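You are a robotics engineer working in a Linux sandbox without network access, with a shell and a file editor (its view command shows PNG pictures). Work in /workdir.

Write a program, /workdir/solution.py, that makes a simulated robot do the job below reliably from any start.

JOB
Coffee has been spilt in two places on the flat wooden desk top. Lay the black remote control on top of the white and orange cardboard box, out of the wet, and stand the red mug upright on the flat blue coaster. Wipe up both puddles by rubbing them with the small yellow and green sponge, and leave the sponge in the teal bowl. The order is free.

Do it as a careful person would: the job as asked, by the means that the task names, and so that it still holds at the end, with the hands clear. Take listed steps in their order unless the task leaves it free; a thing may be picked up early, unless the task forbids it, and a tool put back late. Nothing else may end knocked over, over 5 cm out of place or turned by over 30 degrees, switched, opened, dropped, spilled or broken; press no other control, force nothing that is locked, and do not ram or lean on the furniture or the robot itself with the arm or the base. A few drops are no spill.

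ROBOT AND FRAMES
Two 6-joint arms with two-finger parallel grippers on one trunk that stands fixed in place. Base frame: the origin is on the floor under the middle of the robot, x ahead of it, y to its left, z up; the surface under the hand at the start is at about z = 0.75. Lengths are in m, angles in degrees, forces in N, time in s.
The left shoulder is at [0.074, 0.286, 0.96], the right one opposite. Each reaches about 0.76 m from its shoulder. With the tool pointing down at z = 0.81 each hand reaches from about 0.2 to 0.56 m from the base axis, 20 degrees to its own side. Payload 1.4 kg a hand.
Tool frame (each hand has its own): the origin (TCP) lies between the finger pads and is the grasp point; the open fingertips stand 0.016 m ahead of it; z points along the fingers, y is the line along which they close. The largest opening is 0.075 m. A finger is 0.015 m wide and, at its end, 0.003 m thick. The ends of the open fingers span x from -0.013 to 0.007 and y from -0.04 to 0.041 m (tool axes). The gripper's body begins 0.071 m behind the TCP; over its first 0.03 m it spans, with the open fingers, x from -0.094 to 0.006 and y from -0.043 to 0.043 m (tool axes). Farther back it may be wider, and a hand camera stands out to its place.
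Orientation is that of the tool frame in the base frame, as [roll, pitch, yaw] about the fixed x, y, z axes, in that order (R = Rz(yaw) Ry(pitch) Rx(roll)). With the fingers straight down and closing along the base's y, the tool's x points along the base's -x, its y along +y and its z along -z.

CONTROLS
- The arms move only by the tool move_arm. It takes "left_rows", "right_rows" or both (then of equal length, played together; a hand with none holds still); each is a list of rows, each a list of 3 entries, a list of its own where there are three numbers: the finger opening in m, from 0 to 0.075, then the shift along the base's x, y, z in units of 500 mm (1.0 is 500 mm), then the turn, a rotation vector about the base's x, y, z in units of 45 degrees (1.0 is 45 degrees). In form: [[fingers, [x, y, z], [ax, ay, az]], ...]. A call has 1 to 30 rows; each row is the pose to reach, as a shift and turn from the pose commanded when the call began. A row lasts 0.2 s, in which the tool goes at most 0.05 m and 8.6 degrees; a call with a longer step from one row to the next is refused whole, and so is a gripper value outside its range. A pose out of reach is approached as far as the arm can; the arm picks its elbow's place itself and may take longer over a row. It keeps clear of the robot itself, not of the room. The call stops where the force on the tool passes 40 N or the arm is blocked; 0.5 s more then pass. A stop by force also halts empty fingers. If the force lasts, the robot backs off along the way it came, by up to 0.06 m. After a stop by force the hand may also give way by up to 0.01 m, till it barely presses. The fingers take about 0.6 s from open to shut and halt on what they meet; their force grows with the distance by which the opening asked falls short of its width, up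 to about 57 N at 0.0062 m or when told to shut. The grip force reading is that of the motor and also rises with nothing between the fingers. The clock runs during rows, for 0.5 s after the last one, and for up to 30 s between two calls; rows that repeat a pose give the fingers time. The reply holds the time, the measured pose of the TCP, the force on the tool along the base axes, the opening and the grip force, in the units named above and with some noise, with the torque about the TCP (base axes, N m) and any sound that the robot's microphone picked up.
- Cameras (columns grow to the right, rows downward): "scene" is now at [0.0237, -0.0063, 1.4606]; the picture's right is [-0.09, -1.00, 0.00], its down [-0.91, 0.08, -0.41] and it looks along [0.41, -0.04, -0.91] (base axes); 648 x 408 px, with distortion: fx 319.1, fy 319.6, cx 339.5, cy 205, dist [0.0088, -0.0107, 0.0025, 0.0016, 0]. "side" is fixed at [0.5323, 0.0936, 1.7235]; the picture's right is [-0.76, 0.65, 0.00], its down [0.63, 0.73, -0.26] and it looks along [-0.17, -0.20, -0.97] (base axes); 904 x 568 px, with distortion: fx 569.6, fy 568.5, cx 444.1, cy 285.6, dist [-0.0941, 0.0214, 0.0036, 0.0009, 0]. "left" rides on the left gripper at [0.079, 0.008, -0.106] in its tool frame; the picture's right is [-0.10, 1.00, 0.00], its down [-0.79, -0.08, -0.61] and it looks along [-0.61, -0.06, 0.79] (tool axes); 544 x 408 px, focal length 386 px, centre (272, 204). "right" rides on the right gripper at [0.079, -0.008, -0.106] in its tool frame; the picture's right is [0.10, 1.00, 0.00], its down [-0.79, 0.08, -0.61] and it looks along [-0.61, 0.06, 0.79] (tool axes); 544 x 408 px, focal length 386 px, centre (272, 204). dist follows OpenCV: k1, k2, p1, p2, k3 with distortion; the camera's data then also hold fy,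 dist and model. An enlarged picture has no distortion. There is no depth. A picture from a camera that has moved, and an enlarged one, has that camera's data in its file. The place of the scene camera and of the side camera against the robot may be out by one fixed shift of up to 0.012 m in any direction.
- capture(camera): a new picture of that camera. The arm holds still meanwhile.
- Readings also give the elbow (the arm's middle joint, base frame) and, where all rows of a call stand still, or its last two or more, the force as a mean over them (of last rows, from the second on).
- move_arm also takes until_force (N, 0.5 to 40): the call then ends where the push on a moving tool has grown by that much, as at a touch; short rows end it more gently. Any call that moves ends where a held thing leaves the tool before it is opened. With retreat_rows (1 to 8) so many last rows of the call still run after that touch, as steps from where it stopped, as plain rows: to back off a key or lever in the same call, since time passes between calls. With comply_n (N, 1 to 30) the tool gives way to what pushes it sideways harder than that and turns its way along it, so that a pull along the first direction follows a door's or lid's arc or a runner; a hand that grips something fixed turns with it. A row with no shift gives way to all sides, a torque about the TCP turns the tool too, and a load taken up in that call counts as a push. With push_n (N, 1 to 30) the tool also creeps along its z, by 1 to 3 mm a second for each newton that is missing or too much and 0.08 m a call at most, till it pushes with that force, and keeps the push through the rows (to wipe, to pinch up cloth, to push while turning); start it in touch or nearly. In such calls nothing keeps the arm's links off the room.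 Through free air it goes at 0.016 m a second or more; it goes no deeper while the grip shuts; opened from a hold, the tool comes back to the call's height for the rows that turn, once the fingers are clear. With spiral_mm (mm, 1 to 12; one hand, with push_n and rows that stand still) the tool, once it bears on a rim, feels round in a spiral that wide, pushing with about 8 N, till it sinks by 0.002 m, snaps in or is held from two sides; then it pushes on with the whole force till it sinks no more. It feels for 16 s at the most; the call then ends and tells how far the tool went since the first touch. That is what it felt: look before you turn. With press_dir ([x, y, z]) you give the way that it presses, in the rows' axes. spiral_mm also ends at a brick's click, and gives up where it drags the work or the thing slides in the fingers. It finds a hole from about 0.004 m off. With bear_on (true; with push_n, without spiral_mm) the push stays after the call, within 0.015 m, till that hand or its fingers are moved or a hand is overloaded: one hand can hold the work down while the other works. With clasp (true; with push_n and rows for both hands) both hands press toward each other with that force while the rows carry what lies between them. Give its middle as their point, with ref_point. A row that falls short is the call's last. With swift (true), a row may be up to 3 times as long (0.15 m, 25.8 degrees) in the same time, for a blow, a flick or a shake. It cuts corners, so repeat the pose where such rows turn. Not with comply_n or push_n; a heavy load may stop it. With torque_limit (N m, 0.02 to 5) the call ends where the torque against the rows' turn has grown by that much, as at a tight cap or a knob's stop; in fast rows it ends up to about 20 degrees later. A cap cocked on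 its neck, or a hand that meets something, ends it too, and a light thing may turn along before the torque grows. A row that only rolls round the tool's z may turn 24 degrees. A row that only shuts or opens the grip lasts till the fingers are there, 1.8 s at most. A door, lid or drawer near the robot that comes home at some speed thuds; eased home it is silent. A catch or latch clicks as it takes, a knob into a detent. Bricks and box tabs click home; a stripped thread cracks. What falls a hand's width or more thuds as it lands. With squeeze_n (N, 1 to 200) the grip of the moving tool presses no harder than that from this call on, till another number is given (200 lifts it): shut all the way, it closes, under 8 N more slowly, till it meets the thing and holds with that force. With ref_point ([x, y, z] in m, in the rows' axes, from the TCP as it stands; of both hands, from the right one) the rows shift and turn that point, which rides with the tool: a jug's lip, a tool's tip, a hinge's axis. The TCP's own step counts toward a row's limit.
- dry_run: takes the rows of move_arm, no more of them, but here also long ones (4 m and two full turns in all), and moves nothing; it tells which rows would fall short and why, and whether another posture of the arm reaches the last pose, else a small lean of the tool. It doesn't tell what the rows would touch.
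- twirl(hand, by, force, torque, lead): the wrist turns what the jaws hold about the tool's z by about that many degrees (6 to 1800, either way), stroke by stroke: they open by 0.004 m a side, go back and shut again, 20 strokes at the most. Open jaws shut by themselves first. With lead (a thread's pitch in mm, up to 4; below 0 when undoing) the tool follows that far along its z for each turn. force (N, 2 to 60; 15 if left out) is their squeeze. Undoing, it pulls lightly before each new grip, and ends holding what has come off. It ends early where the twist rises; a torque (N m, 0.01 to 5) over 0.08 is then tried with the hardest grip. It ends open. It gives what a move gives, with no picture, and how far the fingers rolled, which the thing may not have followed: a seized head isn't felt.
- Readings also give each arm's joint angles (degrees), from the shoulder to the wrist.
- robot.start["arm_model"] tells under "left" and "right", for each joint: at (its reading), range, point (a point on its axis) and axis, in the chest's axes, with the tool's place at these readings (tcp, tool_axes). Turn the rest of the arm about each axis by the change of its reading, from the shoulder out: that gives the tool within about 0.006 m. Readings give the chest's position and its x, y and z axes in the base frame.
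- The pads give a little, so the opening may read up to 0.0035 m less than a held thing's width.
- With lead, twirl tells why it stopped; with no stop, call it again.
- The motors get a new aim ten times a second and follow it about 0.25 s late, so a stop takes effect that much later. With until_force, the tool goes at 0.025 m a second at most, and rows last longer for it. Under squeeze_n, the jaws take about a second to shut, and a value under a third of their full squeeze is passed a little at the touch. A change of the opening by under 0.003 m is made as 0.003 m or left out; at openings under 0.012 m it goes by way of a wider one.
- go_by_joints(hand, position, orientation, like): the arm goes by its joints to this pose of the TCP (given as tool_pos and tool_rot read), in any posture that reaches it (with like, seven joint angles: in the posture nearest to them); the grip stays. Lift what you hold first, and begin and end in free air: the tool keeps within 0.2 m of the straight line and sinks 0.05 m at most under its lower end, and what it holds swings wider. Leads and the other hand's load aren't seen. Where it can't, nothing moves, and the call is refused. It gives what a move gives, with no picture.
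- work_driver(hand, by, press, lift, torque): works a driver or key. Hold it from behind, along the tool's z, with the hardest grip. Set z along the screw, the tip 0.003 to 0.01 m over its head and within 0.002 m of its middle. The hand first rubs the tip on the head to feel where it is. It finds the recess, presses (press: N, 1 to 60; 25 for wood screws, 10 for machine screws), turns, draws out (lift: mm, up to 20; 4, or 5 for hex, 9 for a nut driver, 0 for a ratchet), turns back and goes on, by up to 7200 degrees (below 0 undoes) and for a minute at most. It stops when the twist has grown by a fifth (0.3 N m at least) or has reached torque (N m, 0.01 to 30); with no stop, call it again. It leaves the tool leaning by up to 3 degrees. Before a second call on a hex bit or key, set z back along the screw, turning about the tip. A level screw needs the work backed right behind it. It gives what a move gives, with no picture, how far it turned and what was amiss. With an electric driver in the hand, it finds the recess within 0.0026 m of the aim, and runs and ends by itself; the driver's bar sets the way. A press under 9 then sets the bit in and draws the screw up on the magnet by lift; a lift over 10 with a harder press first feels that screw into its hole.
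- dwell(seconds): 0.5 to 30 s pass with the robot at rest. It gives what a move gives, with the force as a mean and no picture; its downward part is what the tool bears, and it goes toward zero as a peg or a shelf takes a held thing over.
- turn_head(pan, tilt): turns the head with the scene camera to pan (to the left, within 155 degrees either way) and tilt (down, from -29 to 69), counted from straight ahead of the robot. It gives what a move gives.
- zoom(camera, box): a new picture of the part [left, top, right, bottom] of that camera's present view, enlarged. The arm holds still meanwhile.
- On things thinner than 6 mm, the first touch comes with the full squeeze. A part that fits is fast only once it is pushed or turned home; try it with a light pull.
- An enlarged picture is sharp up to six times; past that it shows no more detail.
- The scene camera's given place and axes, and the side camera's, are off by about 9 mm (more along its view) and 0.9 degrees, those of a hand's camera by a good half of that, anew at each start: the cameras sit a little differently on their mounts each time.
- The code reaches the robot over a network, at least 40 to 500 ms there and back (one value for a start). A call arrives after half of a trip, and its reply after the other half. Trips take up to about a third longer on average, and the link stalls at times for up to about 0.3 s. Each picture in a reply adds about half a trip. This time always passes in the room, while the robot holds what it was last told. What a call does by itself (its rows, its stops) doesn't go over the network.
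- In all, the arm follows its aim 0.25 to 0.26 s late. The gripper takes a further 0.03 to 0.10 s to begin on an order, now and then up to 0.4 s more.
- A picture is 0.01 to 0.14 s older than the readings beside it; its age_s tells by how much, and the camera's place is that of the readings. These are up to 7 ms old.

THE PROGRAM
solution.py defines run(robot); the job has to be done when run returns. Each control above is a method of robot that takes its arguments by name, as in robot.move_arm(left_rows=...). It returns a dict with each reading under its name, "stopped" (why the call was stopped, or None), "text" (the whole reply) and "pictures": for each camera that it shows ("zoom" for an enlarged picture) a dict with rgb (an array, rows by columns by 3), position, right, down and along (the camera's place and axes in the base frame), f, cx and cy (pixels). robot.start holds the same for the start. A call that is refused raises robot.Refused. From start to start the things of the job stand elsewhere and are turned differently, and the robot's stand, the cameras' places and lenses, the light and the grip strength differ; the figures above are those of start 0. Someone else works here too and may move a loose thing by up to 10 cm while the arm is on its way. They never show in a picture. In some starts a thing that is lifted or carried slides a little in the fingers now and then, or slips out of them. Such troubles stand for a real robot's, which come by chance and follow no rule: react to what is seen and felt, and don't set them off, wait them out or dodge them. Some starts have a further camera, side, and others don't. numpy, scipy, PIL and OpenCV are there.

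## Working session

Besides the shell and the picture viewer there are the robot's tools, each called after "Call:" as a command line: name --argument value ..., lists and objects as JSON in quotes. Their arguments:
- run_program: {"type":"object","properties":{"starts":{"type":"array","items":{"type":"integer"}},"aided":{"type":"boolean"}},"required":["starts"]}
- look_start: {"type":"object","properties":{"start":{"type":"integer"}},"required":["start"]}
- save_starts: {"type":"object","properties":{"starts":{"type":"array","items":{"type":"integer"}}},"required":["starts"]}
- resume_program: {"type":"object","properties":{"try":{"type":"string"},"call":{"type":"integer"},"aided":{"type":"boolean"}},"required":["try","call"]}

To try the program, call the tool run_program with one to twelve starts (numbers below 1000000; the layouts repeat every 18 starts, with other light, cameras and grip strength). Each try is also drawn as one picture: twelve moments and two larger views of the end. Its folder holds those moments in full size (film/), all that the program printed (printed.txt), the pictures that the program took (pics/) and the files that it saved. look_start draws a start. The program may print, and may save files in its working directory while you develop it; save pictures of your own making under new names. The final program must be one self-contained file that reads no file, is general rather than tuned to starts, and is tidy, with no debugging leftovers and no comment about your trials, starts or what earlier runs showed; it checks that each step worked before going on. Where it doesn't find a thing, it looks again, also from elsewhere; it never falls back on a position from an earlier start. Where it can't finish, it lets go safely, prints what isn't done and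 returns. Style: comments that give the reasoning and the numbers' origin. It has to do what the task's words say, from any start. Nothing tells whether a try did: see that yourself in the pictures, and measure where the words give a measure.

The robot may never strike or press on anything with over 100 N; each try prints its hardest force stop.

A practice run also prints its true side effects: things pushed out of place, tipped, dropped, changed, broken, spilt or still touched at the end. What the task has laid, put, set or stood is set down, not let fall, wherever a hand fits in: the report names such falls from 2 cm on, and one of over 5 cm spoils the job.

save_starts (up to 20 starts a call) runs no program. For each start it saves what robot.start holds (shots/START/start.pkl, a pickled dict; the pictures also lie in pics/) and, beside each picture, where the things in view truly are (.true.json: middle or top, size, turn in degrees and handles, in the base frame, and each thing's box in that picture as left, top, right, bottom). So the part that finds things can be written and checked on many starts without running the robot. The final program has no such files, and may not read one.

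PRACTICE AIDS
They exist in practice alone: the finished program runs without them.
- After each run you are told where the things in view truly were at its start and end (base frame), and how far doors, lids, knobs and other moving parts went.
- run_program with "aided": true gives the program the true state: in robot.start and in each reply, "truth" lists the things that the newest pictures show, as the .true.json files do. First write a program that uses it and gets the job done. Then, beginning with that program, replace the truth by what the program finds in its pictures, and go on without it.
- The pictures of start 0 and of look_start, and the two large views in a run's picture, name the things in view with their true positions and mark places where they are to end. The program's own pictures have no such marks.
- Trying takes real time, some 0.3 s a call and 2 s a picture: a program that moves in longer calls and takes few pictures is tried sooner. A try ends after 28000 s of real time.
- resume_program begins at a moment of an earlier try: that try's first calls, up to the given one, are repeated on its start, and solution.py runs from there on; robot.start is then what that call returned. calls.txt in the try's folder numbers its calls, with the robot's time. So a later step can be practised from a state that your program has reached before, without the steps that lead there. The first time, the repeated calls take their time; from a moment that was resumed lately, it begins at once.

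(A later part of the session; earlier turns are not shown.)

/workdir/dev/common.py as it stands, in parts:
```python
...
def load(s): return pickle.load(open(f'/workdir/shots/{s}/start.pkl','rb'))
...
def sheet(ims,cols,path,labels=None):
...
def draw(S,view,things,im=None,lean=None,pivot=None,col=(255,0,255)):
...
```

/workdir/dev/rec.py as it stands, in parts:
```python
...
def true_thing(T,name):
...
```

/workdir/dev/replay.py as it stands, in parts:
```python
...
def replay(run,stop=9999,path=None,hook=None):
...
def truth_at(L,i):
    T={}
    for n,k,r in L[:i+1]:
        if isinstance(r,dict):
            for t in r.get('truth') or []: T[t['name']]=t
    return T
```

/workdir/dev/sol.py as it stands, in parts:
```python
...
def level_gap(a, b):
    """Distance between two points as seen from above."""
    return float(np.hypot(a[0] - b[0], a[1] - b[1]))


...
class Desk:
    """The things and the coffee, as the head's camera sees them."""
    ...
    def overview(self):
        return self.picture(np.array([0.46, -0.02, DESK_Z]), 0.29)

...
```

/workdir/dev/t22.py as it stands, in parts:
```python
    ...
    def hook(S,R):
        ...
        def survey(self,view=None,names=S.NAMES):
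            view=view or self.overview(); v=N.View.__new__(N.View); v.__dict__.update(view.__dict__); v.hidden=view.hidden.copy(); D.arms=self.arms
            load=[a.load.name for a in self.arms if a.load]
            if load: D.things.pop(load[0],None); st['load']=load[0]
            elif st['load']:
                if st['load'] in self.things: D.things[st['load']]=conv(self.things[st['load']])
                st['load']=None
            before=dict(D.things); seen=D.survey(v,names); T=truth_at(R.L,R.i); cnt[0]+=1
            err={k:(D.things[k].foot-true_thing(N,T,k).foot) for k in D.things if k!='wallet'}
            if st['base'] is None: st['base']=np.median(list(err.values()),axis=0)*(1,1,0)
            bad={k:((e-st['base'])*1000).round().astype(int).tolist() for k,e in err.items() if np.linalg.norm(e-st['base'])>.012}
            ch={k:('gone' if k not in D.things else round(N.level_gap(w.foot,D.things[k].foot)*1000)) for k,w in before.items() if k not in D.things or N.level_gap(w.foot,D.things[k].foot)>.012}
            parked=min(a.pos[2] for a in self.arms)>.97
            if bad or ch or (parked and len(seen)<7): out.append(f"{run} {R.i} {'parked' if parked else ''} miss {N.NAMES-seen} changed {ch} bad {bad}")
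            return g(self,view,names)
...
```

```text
truly, at the start (base frame, m): remote control middle [0.49, 0.05, 0.76], turned -90.0 degrees; thermal box middle [0.506, 0.245, 0.783], turned -90.0 degrees; mug middle [0.341, 0.231, 0.8], turned -110.0 degrees; printed coaster middle [0.625, 0.157, 0.76], turned 104.0 degrees; sponge middle [0.364, -0.126, 0.766]; food bowl middle [0.44, -0.261, 0.771], turned -175.0 degrees; remote control dimmer key middle [0.485, 0.041, 0.771], slid to -0.0 (shut 0.0, open 0.002); remote control brighter key middle [0.51, 0.059, 0.771], slid to -0.0 (shut 0.0, open 0.002); remote control input key middle [0.535, 0.041, 0.771], slid to -0.0 (shut 0.0, open 0.002); remote control power key middle [0.558, 0.059, 0.771], slid to -0.0 (shut 0.0, open 0.002); black keyboard mute key middle [0.45, 0.422, 0.774], slid to -0.0 (shut 0.0, open 0.004); black keyboard number pad enter key middle [0.469, 0.422, 0.774], slid to -0.0 (shut 0.0, open 0.004); black keyboard number pad dot key middle [0.45, 0.441, 0.774], slid to -0.0 (shut 0.0, open 0.004); black keyboard calc key middle [0.488, 0.423, 0.774], slid to -0.0 (shut 0.0, open 0.004); black keyboard number pad three key middle [0.469, 0.441, 0.774], slid to -0.0 (shut 0.0, open 0.004); black keyboard number pad zero key middle [0.449, 0.46, 0.774], slid to -0.0 (shut 0.0, open 0.004)
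truly, at the end (base frame, m): remote control middle [0.515, 0.224, 0.823], turned -8.0 degrees; thermal box middle [0.506, 0.245, 0.783], turned -90.0 degrees; mug middle [0.628, 0.143, 0.814], turned -43.0 degrees; printed coaster middle [0.625, 0.157, 0.76], turned 104.0 degrees; sponge middle [0.442, -0.262, 0.776]; food bowl middle [0.441, -0.261, 0.771], turned -175.0 degrees; gamepad right stick middle [0.352, 0.548, 0.799], turned to -0.0 degrees (shut -20.0, open 20.0); gamepad two key middle [0.375, 0.524, 0.79], slid to -0.0 (shut 0.0, open 0.002); gamepad one key middle [0.38, 0.539, 0.79], slid to -0.0 (shut 0.0, open 0.002); gamepad left stick middle [0.343, 0.591, 0.799], turned to -0.0 degrees (shut -20.0, open 20.0); gamepad pause key middle [0.374, 0.575, 0.791], slid to -0.0 (shut 0.0, open 0.002); gamepad middle [0.341, 0.569, 0.773], turned -78.0 degrees; black keyboard mute key middle [0.45, 0.422, 0.774], slid to -0.0 (shut 0.0, open 0.004); black keyboard number pad dot key middle [0.45, 0.441, 0.774], slid to -0.0 (shut 0.0, open 0.004); black keyboard number pad zero key middle [0.449, 0.46, 0.774], slid to -0.0 (shut 0.0, open 0.004); gamepad cross key middle [0.36, 0.618, 0.791], slid to -0.0 (shut 0.0, open 0.002)
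truly, parts that move: remote control dimmer key slides from 0 (shut) to 2 (open) mm: -0 at the start, -0 to -0 on the way, -0 at the end; remote control brighter key slides from 0 (shut) to 2 (open) mm: -0 at the start, -0 to -0 on the way, -0 at the end; remote control input key slides from 0 (shut) to 2 (open) mm: -0 at the start, -0 to -0 on the way, -0 at the end; remote control power key slides from 0 (shut) to 2 (open) mm: -0 at the start, -0 to -0 on the way, -0 at the end; black keyboard mute key slides from 0 (shut) to 4 (open) mm: -0 at the start, -0 to -0 on the way, -0 at the end; black keyboard number pad enter key slides from 0 (shut) to 4 (open) mm: -0 at the start, -0 to -0 on the way, -0 at the end; black keyboard number pad dot key slides from 0 (shut) to 4 (open) mm: -0 at the start, -0 to -0 on the way, -0 at the end; black keyboard calc key slides from 0 (shut) to 4 (open) mm: -0 at the start, -0 to -0 on the way, -0 at the end
  STOP 210.0 stopped in row 2 (right hand): the held thing left the tool; the comma
All is done.

start 43: the program ran to its end; ended at 382 s after 267 calls; force stops 0; side effects: none; picture: runs/015_start43/film.png
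truly, at the start (base frame, m): remote control middle [0.455, -0.005, 0.76], turned -83.0 degrees; thermal box middle [0.43, 0.17, 0.783], turned -90.0 degrees; mug middle [0.326, 0.126, 0.8], turned 87.0 degrees; printed coaster middle [0.574, 0.204, 0.76], turned 116.0 degrees; sponge middle [0.288, -0.182, 0.766]; food bowl middle [0.482, -0.246, 0.771], turned 88.0 degrees; remote control dimmer key middle [0.451, -0.015, 0.771], slid to -0.0 (shut 0.0, open 0.002); remote control brighter key middle [0.474, 0.006, 0.771], slid to -0.0 (shut 0.0, open 0.002); remote control input key middle [0.501, -0.009, 0.771], slid to -0.0 (shut 0.0, open 0.002); black keyboard mute key middle [0.4, 0.372, 0.774], slid to -0.0 (shut 0.0, open 0.004); black keyboard number pad enter key middle [0.419, 0.372, 0.774], slid to -0.0 (shut 0.0, open 0.004); remote control power key middle [0.521, 0.012, 0.771], slid to -0.0 (shut 0.0, open 0.002); black keyboard number pad dot key middle [0.4, 0.391, 0.774], slid to -0.0 (shut 0.0, open 0.004); black keyboard calc key middle [0.438, 0.373, 0.774], slid to -0.0 (shut 0.0, open 0.004); black keyboard number pad three key middle [0.419, 0.391, 0.774], slid to -0.0 (shut 0.0, open 0.004); black keyboard plus key middle [0.457, 0.373, 0.774], slid to -0.0 (shut 0.0, open 0.004)
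truly, at the end (base frame, m): remote control middle [0.44, 0.174, 0.823], turned 180.0 degrees; thermal box middle [0.43, 0.17, 0.783], turned -90.0 degrees; mug middle [0.587, 0.216, 0.814], turned 52.0 degrees; printed coaster middle [0.574, 0.204, 0.76], turned 116.0 degrees; sponge middle [0.482, -0.247, 0.774]; food bowl middle [0.482, -0.246, 0.771], turned 88.0 degrees; gamepad right stick middle [0.302, 0.498, 0.799], turned to -0.0 degrees (shut -20.0, open 20.0); gamepad left stick middle [0.293, 0.541, 0.799], turned to -0.0 degrees (shut -20.0, open 20.0); gamepad pause key middle [0.324, 0.525, 0.791], slid to -0.0 (shut 0.0, open 0.002); gamepad middle [0.291, 0.519, 0.773], turned -78.0 degrees; gamepad cross key middle [0.31, 0.568, 0.791], slid to -0.0 (shut 0.0, open 0.002); black keyboard right key middle [0.399, 0.429, 0.774], slid to -0.0 (shut 0.0, open 0.004); black keyboard down key middle [0.398, 0.448, 0.774], slid to -0.0 (shut 0.0, open 0.004); black keyboard number pad zero key middle [0.399, 0.41, 0.774], slid to -0.0 (shut 0.0, open 0.004); black keyboard left key middle [0.398, 0.467, 0.774], slid to -0.0 (shut 0.0, open 0.004); black keyboard number pad dot key middle [0.4, 0.391, 0.774], slid to -0.0 (shut 0.0, open 0.004)
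truly, parts that move: remote control dimmer key slides from 0 (shut) to 2 (open) mm: -0 at the start, -0 to -0 on the way, -0 at the end; remote control brighter key slides from 0 (shut) to 2 (open) mm: -0 at the start, -0 to -0 on the way, -0 at the end; remote control input key slides from 0 (shut) to 2 (open) mm: -0 at the start, -0 to -0 on the way, -0 at the end; black keyboard mute key slides from 0 (shut) to 4 (open) mm: -0 at the start, -0 to -0 on the way, -0 at the end; black keyboard number pad enter key slides from 0 (shut) to 4 (open) mm: -0 at the start, -0 to -0 on the way, -0 at the end; remote control power key slides from 0 (shut) to 2 (open) mm: -0 at the start, -0 to -0 on the way, -0 at the end; black keyboard number pad dot key slides from 0 (shut) to 4 (open) mm: -0 at the start, -0 to -0 on the way, -0 at the end; black keyboard calc key slides from 0 (shut) to 4 (open) mm: -0 at the start, -0 to -0 on the way, -0 at the end
While standing the mug on the coaster: the left arm was stopped: out of reach.
While wiping up the coffee: the right arm was stopped: out of reach.
  STOP 210.5 stopped in row 2 (right hand): the held thing left the tool; the comma
While wiping up the coffee: the right arm was stopped: out of reach.
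  STOP 240.7 stopped in row 2 (right hand): the held thing left the tool; the comma
While wiping up the coffee: the right arm was stopped: out of reach.
All is done.

start 46: the program ran to its end; ended at 303 s after 170 calls; force stops 0; side effects: sponge was laid on the spill, not wiped over it; picture: runs/015_start46/film.png
truly, at the start (base frame, m): remote control middle [0.49, 0.05, 0.76], turned -90.0 degrees; thermal box middle [0.474, 0.236, 0.783], turned 84.0 degrees; mug middle [0.345, 0.186, 0.8], turned -83.0 degrees; printed coaster middle [0.634, 0.221, 0.76], turned 126.0 degrees; sponge middle [0.332, -0.132, 0.766]; food bowl middle [0.499, -0.217, 0.771], turned 154.0 degrees; remote control dimmer key middle [0.485, 0.041, 0.771], slid to -0.0 (shut 0.0, open 0.002); remote control brighter key middle [0.51, 0.059, 0.771], slid to -0.0 (shut 0.0, open 0.002); remote control input key middle [0.535, 0.041, 0.771], slid to -0.0 (shut 0.0, open 0.002); remote control power key middle [0.558, 0.059, 0.771], slid to -0.0 (shut 0.0, open 0.002); black keyboard mute key middle [0.45, 0.422, 0.774], slid to -0.0 (shut 0.0, open 0.004); black keyboard number pad enter key middle [0.469, 0.422, 0.774], slid to -0.0 (shut 0.0, open 0.004); black keyboard number pad dot key middle [0.45, 0.441, 0.774], slid to -0.0 (shut 0.0, open 0.004); black keyboard calc key middle [0.488, 0.423, 0.774], slid to -0.0 (shut 0.0, open 0.004); black keyboard number pad three key middle [0.469, 0.441, 0.774], slid to -0.0 (shut 0.0, open 0.004); black keyboard plus key middle [0.507, 0.423, 0.774], slid to -0.0 (shut 0.0, open 0.004)
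truly, at the end (base frame, m): remote control middle [0.484, 0.224, 0.823], turned -9.0 degrees; thermal box middle [0.474, 0.236, 0.783], turned 84.0 degrees; mug middle [0.644, 0.243, 0.814], turned 57.0 degrees; printed coaster middle [0.634, 0.221, 0.76], turned 127.0 degrees; sponge middle [0.332, -0.132, 0.766]; food bowl middle [0.499, -0.217, 0.771], turned 154.0 degrees; gamepad right stick middle [0.352, 0.548, 0.799], turned to -0.0 degrees (shut -20.0, open 20.0); gamepad two key middle [0.375, 0.524, 0.79], slid to -0.0 (shut 0.0, open 0.002); gamepad one key middle [0.38, 0.539, 0.79], slid to -0.0 (shut 0.0, open 0.002); gamepad left stick middle [0.343, 0.591, 0.799], turned to -0.0 degrees (shut -20.0, open 20.0); gamepad pause key middle [0.374, 0.575, 0.791], slid to -0.0 (shut 0.0, open 0.002); gamepad middle [0.341, 0.569, 0.773], turned -78.0 degrees; gamepad cross key middle [0.36, 0.618, 0.791], slid to -0.0 (shut 0.0, open 0.002); black keyboard number pad dot key middle [0.45, 0.441, 0.774], slid to -0.0 (shut 0.0, open 0.004); black keyboard mute key middle [0.45, 0.422, 0.774], slid to -0.0 (shut 0.0, open 0.004); black keyboard number pad zero key middle [0.449, 0.46, 0.774], slid to -0.0 (shut 0.0, open 0.004)
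truly, parts that move: remote control dimmer key slides from 0 (shut) to 2 (open) mm: -0 at the start, -0 to -0 on the way, -0 at the end; remote control brighter key slides from 0 (shut) to 2 (open) mm: -0 at the start, -0 to -0 on the way, -0 at the end; remote control input key slides from 0 (shut) to 2 (open) mm: -0 at the start, -0 to -0 on the way, -0 at the end; remote control power key slides from 0 (shut) to 2 (open) mm: -0 at the start, -0 to -0 on the way, -0 at the end; black keyboard mute key slides from 0 (shut) to 4 (open) mm: -0 at the start, -0 to -0 on the way, -0 at the end; black keyboard number pad enter key slides from 0 (shut) to 4 (open) mm: -0 at the start, -0 to -0 on the way, -0 at the end; black keyboard number pad dot key slides from 0 (shut) to 4 (open) mm: -0 at the start, -0 to -0 on the way, -0 at the end; black keyboard calc key slides from 0 (shut) to 4 (open) mm: -0 at the start, -0 to -0 on the way, -0 at the end
While laying the remote on the box: the left arm was stopped: out of reach.
While wiping up the coffee: something has been moved.
While wiping up the coffee: something has been moved.
While wiping up the coffee: something has been moved.
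While wiping up the coffee: something has been moved.
While wiping up the coffee: something has been moved.
While wiping up the coffee: something has been moved.
Not done: wiping up the coffee.
```

```bash
cd /workdir/dev; cat > chg.py <<'EOF'
"""every has_changed==True in these runs: which thing, and the truth"""
from replay import *
import io,contextlib
ims=[];labs=[]
for run in sys.argv[1:]:
    out=[]
    def hook(S,R):
        f=S.Desk.has_changed; g=S.Desk.survey; last={}
        def survey(self,view=None,names=S.NAMES):
            view=view or self.overview(); last['v']=view; last['s']=g(self,view,names); return last['s']
        def hc(self,*a):
            before=dict(self.things); r=f(self,*a)
            if r:
                T=truth_at(R.L,R.i); v=last['v']; ch=[n for n in before if n not in self.things or S.level_gap(before[n].foot,self.things[n].foot)>.012]
                out.append(f'{run} {R.i} '+str([(n,before[n].foot.round(3),(self.things[n].foot.round(3),round(float(self.things[n].support),2)) if n in self.things else 'gone',true_thing(S,T,n).foot.round(3) if n!='wallet' else 0) for n in ch]))
                im=(255*(v.rgb/255.)**.7).astype(np.uint8); im[v.hidden>0]=im[v.hidden>0]*0.75+(0,0,60)
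                im=draw(S,v,[before[n] for n in ch],im,col=(0,255,0)); ims.append(draw(S,v,[self.things[n] for n in ch if n in self.things],im)); labs.append(f'{run[-2:]}:{R.i}')
            return r
        S.Desk.has_changed=hc; S.Desk.survey=survey
    with contextlib.redirect_stdout(io.StringIO()): replay(run,hook=hook)
    print('\n'.join(out))
if ims: sheet(ims[:4],min(len(ims),2),'a.png',labs)
EOF
python chg.py 015_start52 015_start46; for s in 43 46; do python tl.py 015_start$s 0 300 | grep -B2 -A1 "out of reach" | cut -c1-420; done
```

```text
015_start52 13 [('mug', array([0.48 , 0.128, 0.753]), (array([0.419, 0.129, 0.753]), 0.61), array([0.392, 0.139, 0.753]))]
015_start46 105 [('box', array([0.486, 0.228, 0.753]), 'gone', array([0.474, 0.236, 0.753]))]
015_start46 116 [('box', array([0.485, 0.23 , 0.753]), 'gone', array([0.474, 0.236, 0.753]))]
015_start46 128 [('box', array([0.485, 0.231, 0.753]), 'gone', array([0.474, 0.236, 0.753]))]
015_start46 139 [('box', array([0.486, 0.23 , 0.753]), 'gone', array([0.474, 0.236, 0.753]))]
015_start46 150 [('box', array([0.486, 0.231, 0.753]), 'gone', array([0.474, 0.236, 0.753]))]
015_start46 161 [('box', array([0.486, 0.23 , 0.753]), 'gone', array([0.474, 0.236, 0.753]))]
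```

View /workdir/dev/a.png

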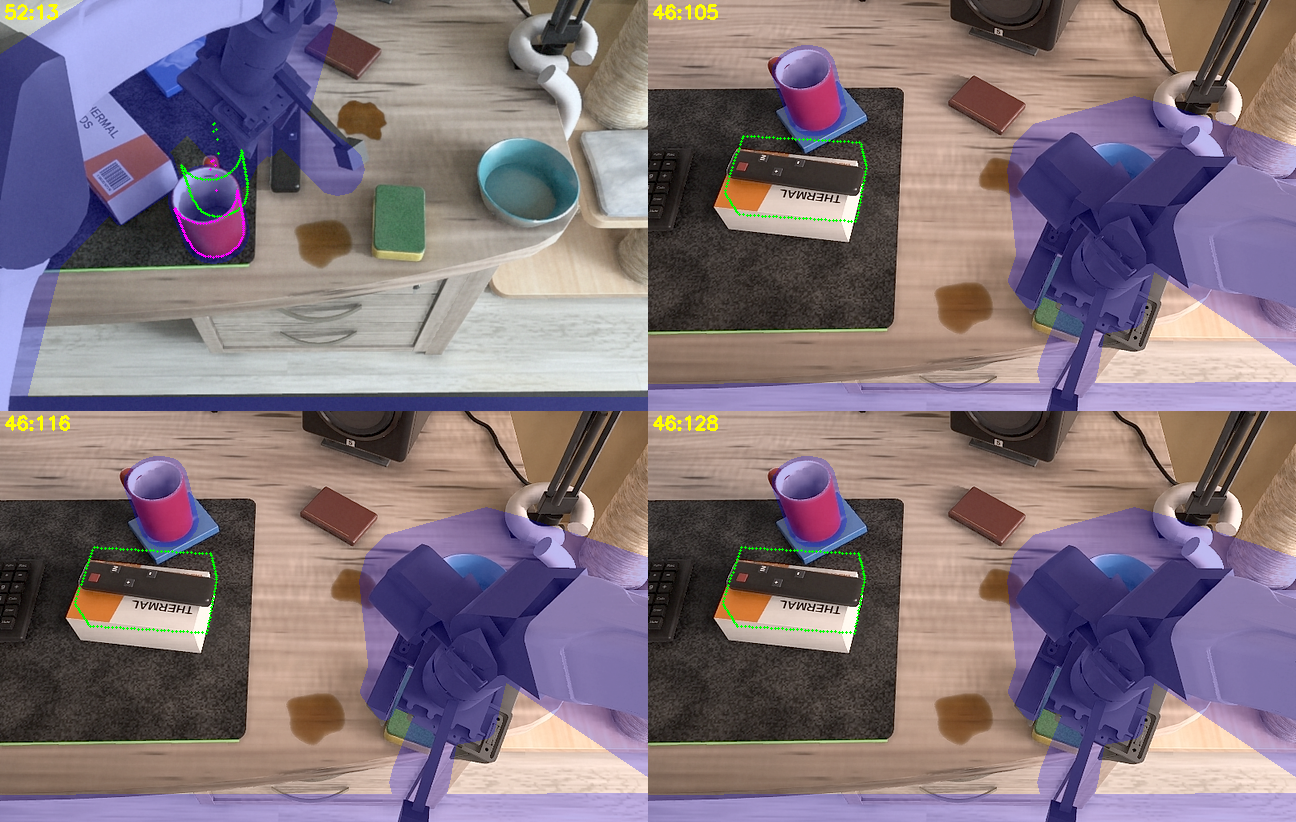

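```bash
cd /workdir/dev; python - <<'EOF'
from common import *
for s in (43,46):
    L=pickle.load(open(f'/workdir/runs/015_start{s}/log.pkl','rb'))
    for i,(n,k,r) in enumerate(L):
        if n=='move_arm' and 'out of reach' in r['text']:
            side='left' if 'left_rows' in k else 'right'
            print(s,i,len(k[side+'_rows']),[l for l in r['text'].split('\n') if 'reach' in l],r[side+'_tool_pos'],r[side+'_tool_rot'],r[side+'_joint angles'],L[i-1][0])
EOF
```

```text
43 20 1 ["left hand out of reach, approached as far as the arm can: row 1 (row 1: the arm would meet the robot's body; short by 0.008 m and 0.0 degrees)"] [0.2944, 0.1312, 0.8766] [-178.9, 55.5, -140.9] [58.5, 12.6, 0.0, 124.2, 52.1, 145.0, 101.5] move_arm
43 124 1 ["right hand out of reach, approached as far as the arm can: row 1 (row 1: the arm would meet the robot's body; short by 0.003 m and 0.0 degrees)"] [0.291, -0.1885, 0.7877] [179.7, 20.1, -174.0] [26.8, 7.5, 0.0, 146.1, 7.4, 96.7, 19.6] move_arm
43 145 1 ["right hand out of reach, approached as far as the arm can: row 1 (row 1: the arm would meet the robot's body; short by 0.006 m and 0.0 degrees)"] [0.2918, -0.1872, 0.7739] [179.8, 15.3, -173.5] [26.0, 13.7, 0.0, 142.2, 9.6, 94.9, 18.9] move_arm
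43 167 1 ["right hand out of reach, approached as far as the arm can: row 1 (row 1: the arm would meet the robot's body; short by 0.005 m and 0.0 degrees)"] [0.2908, -0.1881, 0.7738] [179.8, 15.2, -173.9] [25.8, 13.6, 0.0, 142.3, 9.7, 94.9, 19.1] move_arm
46 94 17 ['left hand out of reach, approached as far as the arm can: row 16 (row 16: joint 4 at its end (1 is at the shoulder); short by 0.014 m and 3.0 degrees)'] [0.4627, 0.1108, 0.9375] [-179.4, 19.0, -102.5] [26.7, 43.4, 0.0, 53.3, 87.6, 108.5, 104.8] move_arm
```

```bash
cd /workdir && wc -l src/*.py && cat src/a_head.py src/c_arm.py
```

```text
   51 src/a_head.py
  408 src/b_vision.py
  352 src/c_arm.py
  144 src/d_desk.py
  166 src/e_plan.py
  326 src/f_job.py
 1447 total
"""Tidy the desk: mug onto the coaster, remote onto the box, wipe up, sponge into the bowl."""
import itertools
import re
from collections import Counter
from dataclasses import dataclass, replace

import cv2
import numpy as np
from scipy.ndimage import map_coordinates
from scipy.optimize import least_squares
from scipy.spatial.transform import Rotation

UP = np.array([0.0, 0.0, 1.0])
DESK_Z = 0.75                  # top of the desk
MAT_Z = 0.753                  # top of the black desk mat
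WORK_X = (0.18, 0.82)          # the part of the desk where the things of the job are sought
WORK_Y = (-0.50, 0.45)
OPEN = 0.075                   # widest opening of the fingers


class Setback(Exception):
    """A step did not work out; the hand is put in order and the desk looked over again."""


def turn(vector):
    """Rotation matrix for a rotation vector in degrees."""
    return Rotation.from_rotvec(vector, degrees=True).as_matrix()


def turn_between(start, end):
    """Rotation vector (degrees, base axes) that takes one orientation to another."""
    return Rotation.from_matrix(end @ start.T).as_rotvec(degrees=True)


def along(yaw):
    """Level unit vector that points to the given yaw."""
    return np.array([np.cos(np.radians(yaw)), np.sin(np.radians(yaw)), 0.0])


def bearing(vector):
    return np.degrees(np.arctan2(vector[1], vector[0]))


def wrap(angle, period=360.0):
    return (angle + period / 2) % period - period / 2


def level_gap(a, b):
    """Distance between two points as seen from above."""
    return float(np.hypot(a[0] - b[0], a[1] - b[1]))


# ------------------------------------------------------------------------------ the arms

@dataclass(frozen=True)
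class Pose:
    """A place of the TCP. The fingers point down, leaning forward by tilt toward heading."""
    pos: np.ndarray
    heading: float
    tilt: float

    @property
    def axes(self):
        return turn(self.heading * UP) @ turn([0, -self.tilt, 0]) @ np.diag([-1.0, 1.0, -1.0])

    def shifted(self, shift):
        return replace(self, pos=self.pos + shift)

    def at_height(self, z):
        return replace(self, pos=np.r_[self.pos[:2], z])


@dataclass(frozen=True)
class Hold:
    """How a thing sits in the fingers."""
    name: str
    shape: Shape
    foot: np.ndarray           # from the TCP: ahead along the heading, to the left, up
    yaw: float                 # from the heading
    tilt: float
    opening: float             # of the fingers before taking it and after letting go
    aside: float = 0.0         # how far to the left of the grip the open fingers come down

    def thing_at(self, pose):
        return Thing(self.shape, pose.pos + turn(pose.heading * UP) @ self.foot, pose.heading + self.yaw)

    def pose_for(self, foot, heading):
        return Pose(foot - turn(heading * UP) @ self.foot, heading, self.tilt)


# A finger, measured in the hands' own pictures: at each z of the tool, the x of its
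# slanted edge and its thickness. Its straight edge lies at x = 0.006.
FINGER_Z = np.array([0.016, 0.008, 0.0, -0.010, -0.020, -0.030, -0.040, -0.055])
FINGER_X = np.array([-0.0046, -0.0126, -0.0193, -0.0257, -0.0322, -0.0385, -0.047, -0.066])
FINGER_THICK = np.array([0.0027, 0.0033, 0.0042, 0.0055, 0.0087, 0.013, 0.017, 0.021])
TIP_DROP = 0.016               # the fingertips lie this far below the TCP, at any tilt used here
WRIST_LINK = 0.074
LEAST_BEND = 22.0              # with a straighter elbow, neither place nor force is read truly
# Folded up, the hand meets its own upper arm: the wrist's pitch, and the most that the elbow
# may then read (both in degrees, as dry_run tells them).
FOLD = ((-24, -5, 16, 20, 27, 35, 49, 73, 88), (175, 169, 163, 157, 151, 145, 139, 133, 130))


def finger(side, width):
    """Corner points of one finger in the tool's axes."""
    return np.array([(x, side * (width / 2 + out), z)
                     for z, slant, thick in zip(FINGER_Z, FINGER_X, FINGER_THICK)
                     for x in (0.006, slant) for out in (0.0, thick)])


def finger_edges(width):
    """The lines along which a hand's camera sees the fingers end, in the tool's axes."""
    lines = []
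    for side in (-1, 1):
        z = np.linspace(0.014, -0.022, 20)
        lines.append(np.c_[np.interp(-z, -FINGER_Z, FINGER_X), np.full(20, side * width / 2), z])
        z = np.linspace(0.015, -0.038, 24)
        lines.append(np.c_[np.interp(-z, [-0.016, 0.0], [0.004, 0.006]),
                           side * (width / 2 + np.interp(-z, -FINGER_Z, FINGER_THICK)), z])
        lines.append(np.array([(0.003, side * (width / 2 + out), 0.016) for out in (0.0008, 0.002)]))
    return lines


class Arm:
    """One arm: its reach, its soft joints and its hand's camera."""

    def __init__(self, robot, side):
        self.robot, self.side = robot, side
        self.outward = 1.0 if side == "left" else -1.0
        model = robot.start["arm_model"][side]
        joints = np.array(model["point"]) + robot.start["chest position"]
        self.base, shoulder, _, elbow, wrist = joints[:5]
        self.shoulder_z, self.shoulder_out = shoulder[2], level_gap(shoulder, self.base)
        self.upper, self.fore = np.linalg.norm(elbow - shoulder), np.linalg.norm(wrist - elbow)
        self.read(robot.start)
        # Rows count from the pose last commanded, so that pose is kept as the aim. The trim
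        # is how far the aim has to lie off the wanted pose to make up for sag and friction.
        self.aim_pos, self.aim_axes = self.pos, self.axes
        self.pose = Pose(self.pos, bearing(-self.axes[:, 0]), 0.0)
        self.trim_pos, self.trim_turn = np.zeros(3), np.zeros(3)
        self.opening = OPEN
        self.mount = np.zeros(6)       # error of the camera's mount: shift (m) and turn (degrees)
        self.offset = np.zeros(3)      # where this hand finds things, less where the head sees them
        self.load = None               # the Hold of what it has taken up
        self.taken_from = None

    def read(self, reply):
        self.pos = np.array(reply[self.side + "_tool_pos"], float)
        self.axes = Rotation.from_euler("xyz", reply[self.side + "_tool_rot"], degrees=True).as_matrix()
        self.width = reply[self.side + "_width"]
        self.squeeze = reply[self.side + "_gripper_force"]
        self.elbow = np.array(reply[self.side + "_elbow"], float)

    # -- reach and room

    def wrist(self, pos, axes):
        """The wrist's pitch joint, the way from it toward the hand, and the way the arm points."""
        # From the arm model: the last two axes cross here, WRIST_LINK beyond the pitch joint.
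        centre = pos + axes @ (-0.044, 0.0, -0.166)
        out = along(bearing(centre - self.base))
        link = out * (axes[:, 2] @ out) + UP * axes[2, 2]
        link /= np.linalg.norm(link)
        return centre - WRIST_LINK * link, link, out

    def drawn_in(self, pos, axes):
        """The place, drawn toward the shoulder if need be so that the elbow stays bent."""
        wrist, _, out = self.wrist(pos, axes)
        longest_squared = (self.upper ** 2 + self.fore ** 2
                           + 2 * self.upper * self.fore * np.cos(np.radians(LEAST_BEND)))
        farthest = self.shoulder_out + np.sqrt(longest_squared - (wrist[2] - self.shoulder_z) ** 2)
        return pos - out * max((wrist - self.base) @ out - farthest, 0.0)

    def posture(self, pose):
        """The margin (degrees) to the nearest end of a joint, and balls (x, y, z, r) round the wrist."""
        axes = pose.axes
        wrist, link, out = self.wrist(pose.pos, axes)
        centre, across = wrist + WRIST_LINK * link, np.cross(UP, out)
        ahead, high = (wrist - self.base) @ out - self.shoulder_out, wrist[2] - self.shoulder_z
        cosine = (ahead ** 2 + high ** 2 - self.upper ** 2 - self.fore ** 2) / (2 * self.upper * self.fore)
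        bend = np.arccos(np.clip(cosine, -1, 1))
        lift = np.arctan2(ahead, high) - np.arctan2(self.fore * np.sin(bend),
                                                    self.upper + self.fore * np.cos(bend))
        elbow = np.degrees(bend) + 13.75                   # the elbow reads 13.75 when straight
        pitch = 180 - np.degrees(np.arctan2(link @ out, -link[2]) + lift) - elbow
        front = np.cross(link, across)
        roll = np.degrees(np.arctan2(axes[:, 1] @ front, axes[:, 1] @ np.cross(front, axes[:, 2])))
        sway = np.degrees(np.arcsin(axes[:, 2] @ across))
        # Near full stretch a degree of the elbow is worth under a millimetre of reach, so it counts half.
        margin = min((np.degrees(bend) - LEAST_BEND) / 2, np.interp(pitch, *FOLD) - elbow, 88 - abs(pitch),
                     88 - abs(sway), 118 - abs(roll), 88 + np.degrees(lift),
                     (level_gap(centre, self.base) - 0.10) * 500)
        balls = np.array([np.r_[centre, 0.035], np.r_[centre + 0.055 * front, 0.037], np.r_[wrist, 0.045]])
        return margin, balls

    def body(self, pose, width):
        """The hand and wrist at a pose as balls (x, y, z, r): (fingers, all the rest)."""
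        fingers = np.vstack([finger(-1, width), finger(1, width)])
        rest = np.array([(x, y, -0.076, 0.005) for x in (0.006, -0.094) for y in (-0.043, 0.043)]
                        + [(x, 0.008 * self.outward, -0.117, r)
                           for x, r in ((0.0, 0.01), (0.03, 0.008), (0.055, 0.008), (0.081, 0.017))])
        axes = pose.axes
        rest[:, :3] = rest[:, :3] @ axes.T + pose.pos
        return (np.c_[fingers @ axes.T + pose.pos, np.zeros(len(fingers))],
                np.vstack([rest, self.posture(pose)[1]]))

    def hide_in(self, view):
        """Mark the arm where it stands in the way of the head's camera."""
        fingers, rest = self.body(self.pose, self.width)
        hand, camera, (centre, front, wrist) = rest[:4], rest[4:8], rest[8:]
        elbow = np.r_[self.elbow, 0.055]
        shoulder = np.r_[self.base[:2], self.shoulder_z, 0.06]
        ring = np.array([along(yaw) for yaw in range(0, 360, 30)]) @ view.axes.T
        for part in (fingers[:32], fingers[32:], camera, [*hand, centre, front],
                     [front, wrist], [wrist, elbow], [elbow, shoulder]):
            view.hide(np.vstack([ball[:3] + (ball[3] + 0.008) * ring for ball in part]) - self.offset, 0)

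    def facing(self, pos, heading):
        """The heading, counted so that it lies within half a turn of the arm's own direction."""
        own = bearing(pos - self.base)
        return own + wrap(heading - own)

    def polar(self, pose):
        """A pose as the arm sees it: its swing, radius and height, its heading from the swing, its tilt."""
        swing = bearing(pose.pos - self.base)
        return np.array([swing, level_gap(pose.pos, self.base), pose.pos[2], pose.heading - swing, pose.tilt])

    def from_polar(self, swing, radius, z, heading, tilt):
        return Pose(self.base + radius * along(swing), swing + heading, tilt).at_height(z)

    def course(self, start, end, pace):
        """Poses about pace metres apart that lead to the end. They swing round the shoulder, and so stay in reach."""
        turning = np.hypot(end.heading - start.heading, end.tilt - start.tilt)
        rows = int(max(np.linalg.norm(end.pos - start.pos) / pace, turning / min(pace * 300, 7.0))) + 1
        return [self.from_polar(*mix) for mix in np.linspace(self.polar(start), self.polar(end), rows + 1)[1:]]

    # -- moving

    def play(self, poses):
        """Command poses, one a row, with the trim added."""
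        trim = turn(self.trim_turn)
        aims = [(self.drawn_in(pose.pos + self.trim_pos, trim @ pose.axes), trim @ pose.axes) for pose in poses]
        for _ in range(60):
            # Short calls keep every row's turn well below half a turn, where it would be ambiguous.
            aims = self.within_limits(aims)
            aims = aims[self.send(aims[:20]):]
            if not aims:
                self.pose = poses[-1]
                return
        self.halt("it is stopped again and again")

    def within_limits(self, aims):
        """The same way, with rows put in where a step is over the robot's 0.05 m or 8.6 degrees."""
        rows, last = [], (self.aim_pos, self.aim_axes)
        for pos, axes in aims:
            twist = turn_between(last[1], axes)
            parts = int(max(np.linalg.norm(pos - last[0]) / 0.048, np.linalg.norm(twist) / 8.2)) + 1
            rows += [(last[0] + (pos - last[0]) * k / parts, turn(twist * k / parts) @ last[1])
                     for k in range(1, parts + 1)]
            last = pos, axes
        return rows

    def send(self, aims):
        """One call of the robot. Returns how many of the rows are done."""
        rows = [[float(self.opening), ((pos - self.aim_pos) / 0.5).tolist(),
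                 (turn_between(self.aim_axes, axes) / 45).tolist()] for pos, axes in aims]
        try:
            reply = self.robot.move_arm(**{self.side + "_rows": rows})
        except self.robot.Refused as refusal:
            self.halt(refusal)
        self.read(reply)
        stop = reply["stopped"] or ("out of reach" if "out of reach" in reply["text"] else None)
        if not stop:
            self.aim_pos, self.aim_axes = aims[-1]
            return len(aims)
        # After a stop, or a row that fell short, the robot takes the place that it got to as its command.
        came_from = self.aim_pos
        self.aim_pos, self.aim_axes = self.pos, self.axes
        row = re.search(r"row (\d+)", stop)
        # A soft thing that gives in the grip can pass for lost; the grip itself knows better.
        if row and "left the tool" in stop and (self.holds() or self.opening > self.width + 0.003):
            return int(row.group(1)) - 1
        if "blocked" in stop and len(aims) > 1:            # don't stay leaning on whatever it is
            back = came_from - self.pos
            self.send([(self.pos + back * min(0.04 / (np.linalg.norm(back) + 1e-6), 1.0), self.axes)])
        self.halt(stop)

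    def halt(self, reason):
        self.pose = Pose(self.pos, self.facing(self.pos, bearing(self.axes[:, 1]) - 90),
                         np.degrees(np.arccos(np.clip(-self.axes[2, 2], -1, 1))))
        self.drop_trim()
        raise Setback(f"the {self.side} arm was stopped: {reason}")

    def check_aim(self):
        """Empty and in free air the hand rests within 8 mm of its aim; if not, the aim was lost track of."""
        if np.linalg.norm(self.pos - self.aim_pos) > 0.008:
            self.aim_pos, self.aim_axes = self.pos, self.axes
            self.play([self.pose])

    def carried(self):
        """The held thing, where the head should see it by the readings."""
        return self.load.thing_at(replace(self.pose, pos=self.pos - self.offset))

    def holds(self):
        """Whether the fingers press on something: empty, they shut fully or read next to no force."""
        return self.width > 0.003 and self.squeeze > 2.0

    def move(self, end, pace=0.03):
        self.play(self.course(self.pose, end, pace))

    def make_up(self):
        """The soft joints stop short of the aim, most of all under a load; add what is missing to the trim."""
        self.trim_pos = self.trim_pos + self.pose.pos - self.pos
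        self.trim_turn = self.trim_turn + turn_between(self.axes, self.pose.axes)
        self.play([self.pose])

    def sink(self, floor, press, step):
        """Go straight down to a height, or until something bears the hand. Returns whether it does.

        All joints keep turning the same way, so their friction drags the hand by the same
        amount at each step; making up for it keeps the hand on its line within a millimetre.
        The force reading is mostly that friction, but the arm is a spring of about 0.45 N/mm.
        Friction alone holds the hand above its aim by 16 mm per metre of reach at the most,
        so a lag that exceeds this by press (m) tells of a touch.
        """
        most = 0.016 * level_gap(self.pos, self.base) + press
        while self.pos[2] > floor + 0.001:
            self.trim_pos = self.trim_pos + np.clip(self.pose.pos - self.pos, -0.008, 0.008) * (1, 1, 0)
            self.play([self.pose.shifted(-np.clip(self.pos[2] - floor, 0.002, step) * UP)])
            lag = self.pos - self.aim_pos
            if lag[2] > most or np.linalg.norm(lag[:2]) > 0.024:
                return True
        return False

    def relax(self, press):
        """Aim at the very place where the hand is, so that it doesn't spring when it lets go."""
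        self.drop_trim()
        self.play([replace(self.pose, pos=self.pos - press * UP)])

    def drop_trim(self):
        self.trim_pos, self.trim_turn = np.zeros(3), np.zeros(3)

    def set_opening(self, opening):
        self.opening = opening
        self.play([self.pose] * 2)

    # -- the hand's camera

    def take(self):
        return View(self.robot.capture(camera=self.side)["pictures"][self.side])

    def look(self, lean=(0.0, 0.0, 0.0)):
        """A picture from the hand, with the fingers marked and its mount and lean put right."""
        view = self.take()
        view.pos = view.pos + view.axes @ self.mount[:3]
        view.axes = view.axes @ turn(self.mount[3:])
        for side in (-1, 1):
            points = finger(side, self.width) @ self.axes.T + self.pos
            view.hide(points[:20], 5)
            view.hide(points[16:], 5)
        view.pos, view.axes = self.pos + turn(lean) @ (view.pos - self.pos), turn(lean) @ view.axes
        return view

    def calibrate(self, shots):
        """Find how the camera sits on its mount, from where the open fingers show in its pictures.

        A shot is (view, TCP, tool axes). The fingers stay put while the background changes,
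        so the mean of the pictures' edges shows them alone.
        """
        view, pos, axes = shots[0]
        lines = [(line @ axes.T + pos - view.pos) @ view.axes for line in finger_edges(OPEN)]
        logs = [cv2.GaussianBlur(np.log(shot[0].rgb.astype(np.float32) + 12), (0, 0), 1.0) for shot in shots]

        def shown(points, shift):
            moved = points - shift
            return moved[..., :2] / moved[..., 2:] * view.f + view.centre

        def contrast(spots, normals):
            steps = [np.linalg.norm(pick(log, spots + 1.5 * normals) - pick(log, spots - 1.5 * normals), axis=-1)
                     for log in logs]
            return np.mean(np.tanh(np.array(steps) / 0.5), axis=0)

        tangents = np.vstack([np.gradient(shown(line, 0.0), axis=0) for line in lines])
        normals = tangents[:, ::-1] * (1, -1) / np.linalg.norm(tangents, axis=1, keepdims=True)
        points = np.vstack(lines)
        # The mount is out by about 3 mm across the view and 6 mm along it: search four times as far.
        across = np.arange(-0.012, 0.0121, 0.0008)
        best, best_score = np.zeros(3), -1.0
        for depth in np.arange(-0.026, 0.0261, 0.0015):
            shifts = np.array([(x, y, depth) for x in across for y in across])
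            score = contrast(shown(points, shifts[:, None]), normals).mean(axis=1)
            if score.max() > best_score:
                best, best_score = shifts[score.argmax()], score.max()
        edges, strength = trace_edges(contrast, shown(points, best), normals, 3.0)
        spread = np.array([0.004, 0.004, 0.008, 0.3, 0.3, 0.3])

        def misses(state):
            mount = state * spread
            miss = ((shown((points - mount[:3]) @ turn(mount[3:]), 0.0) - edges) * normals).sum(axis=1)
            return np.r_[strength * softened(miss, 1.5), state]

        self.mount = least_squares(misses, np.r_[best, 0, 0, 0] / spread).x * spread
        return best_score
```

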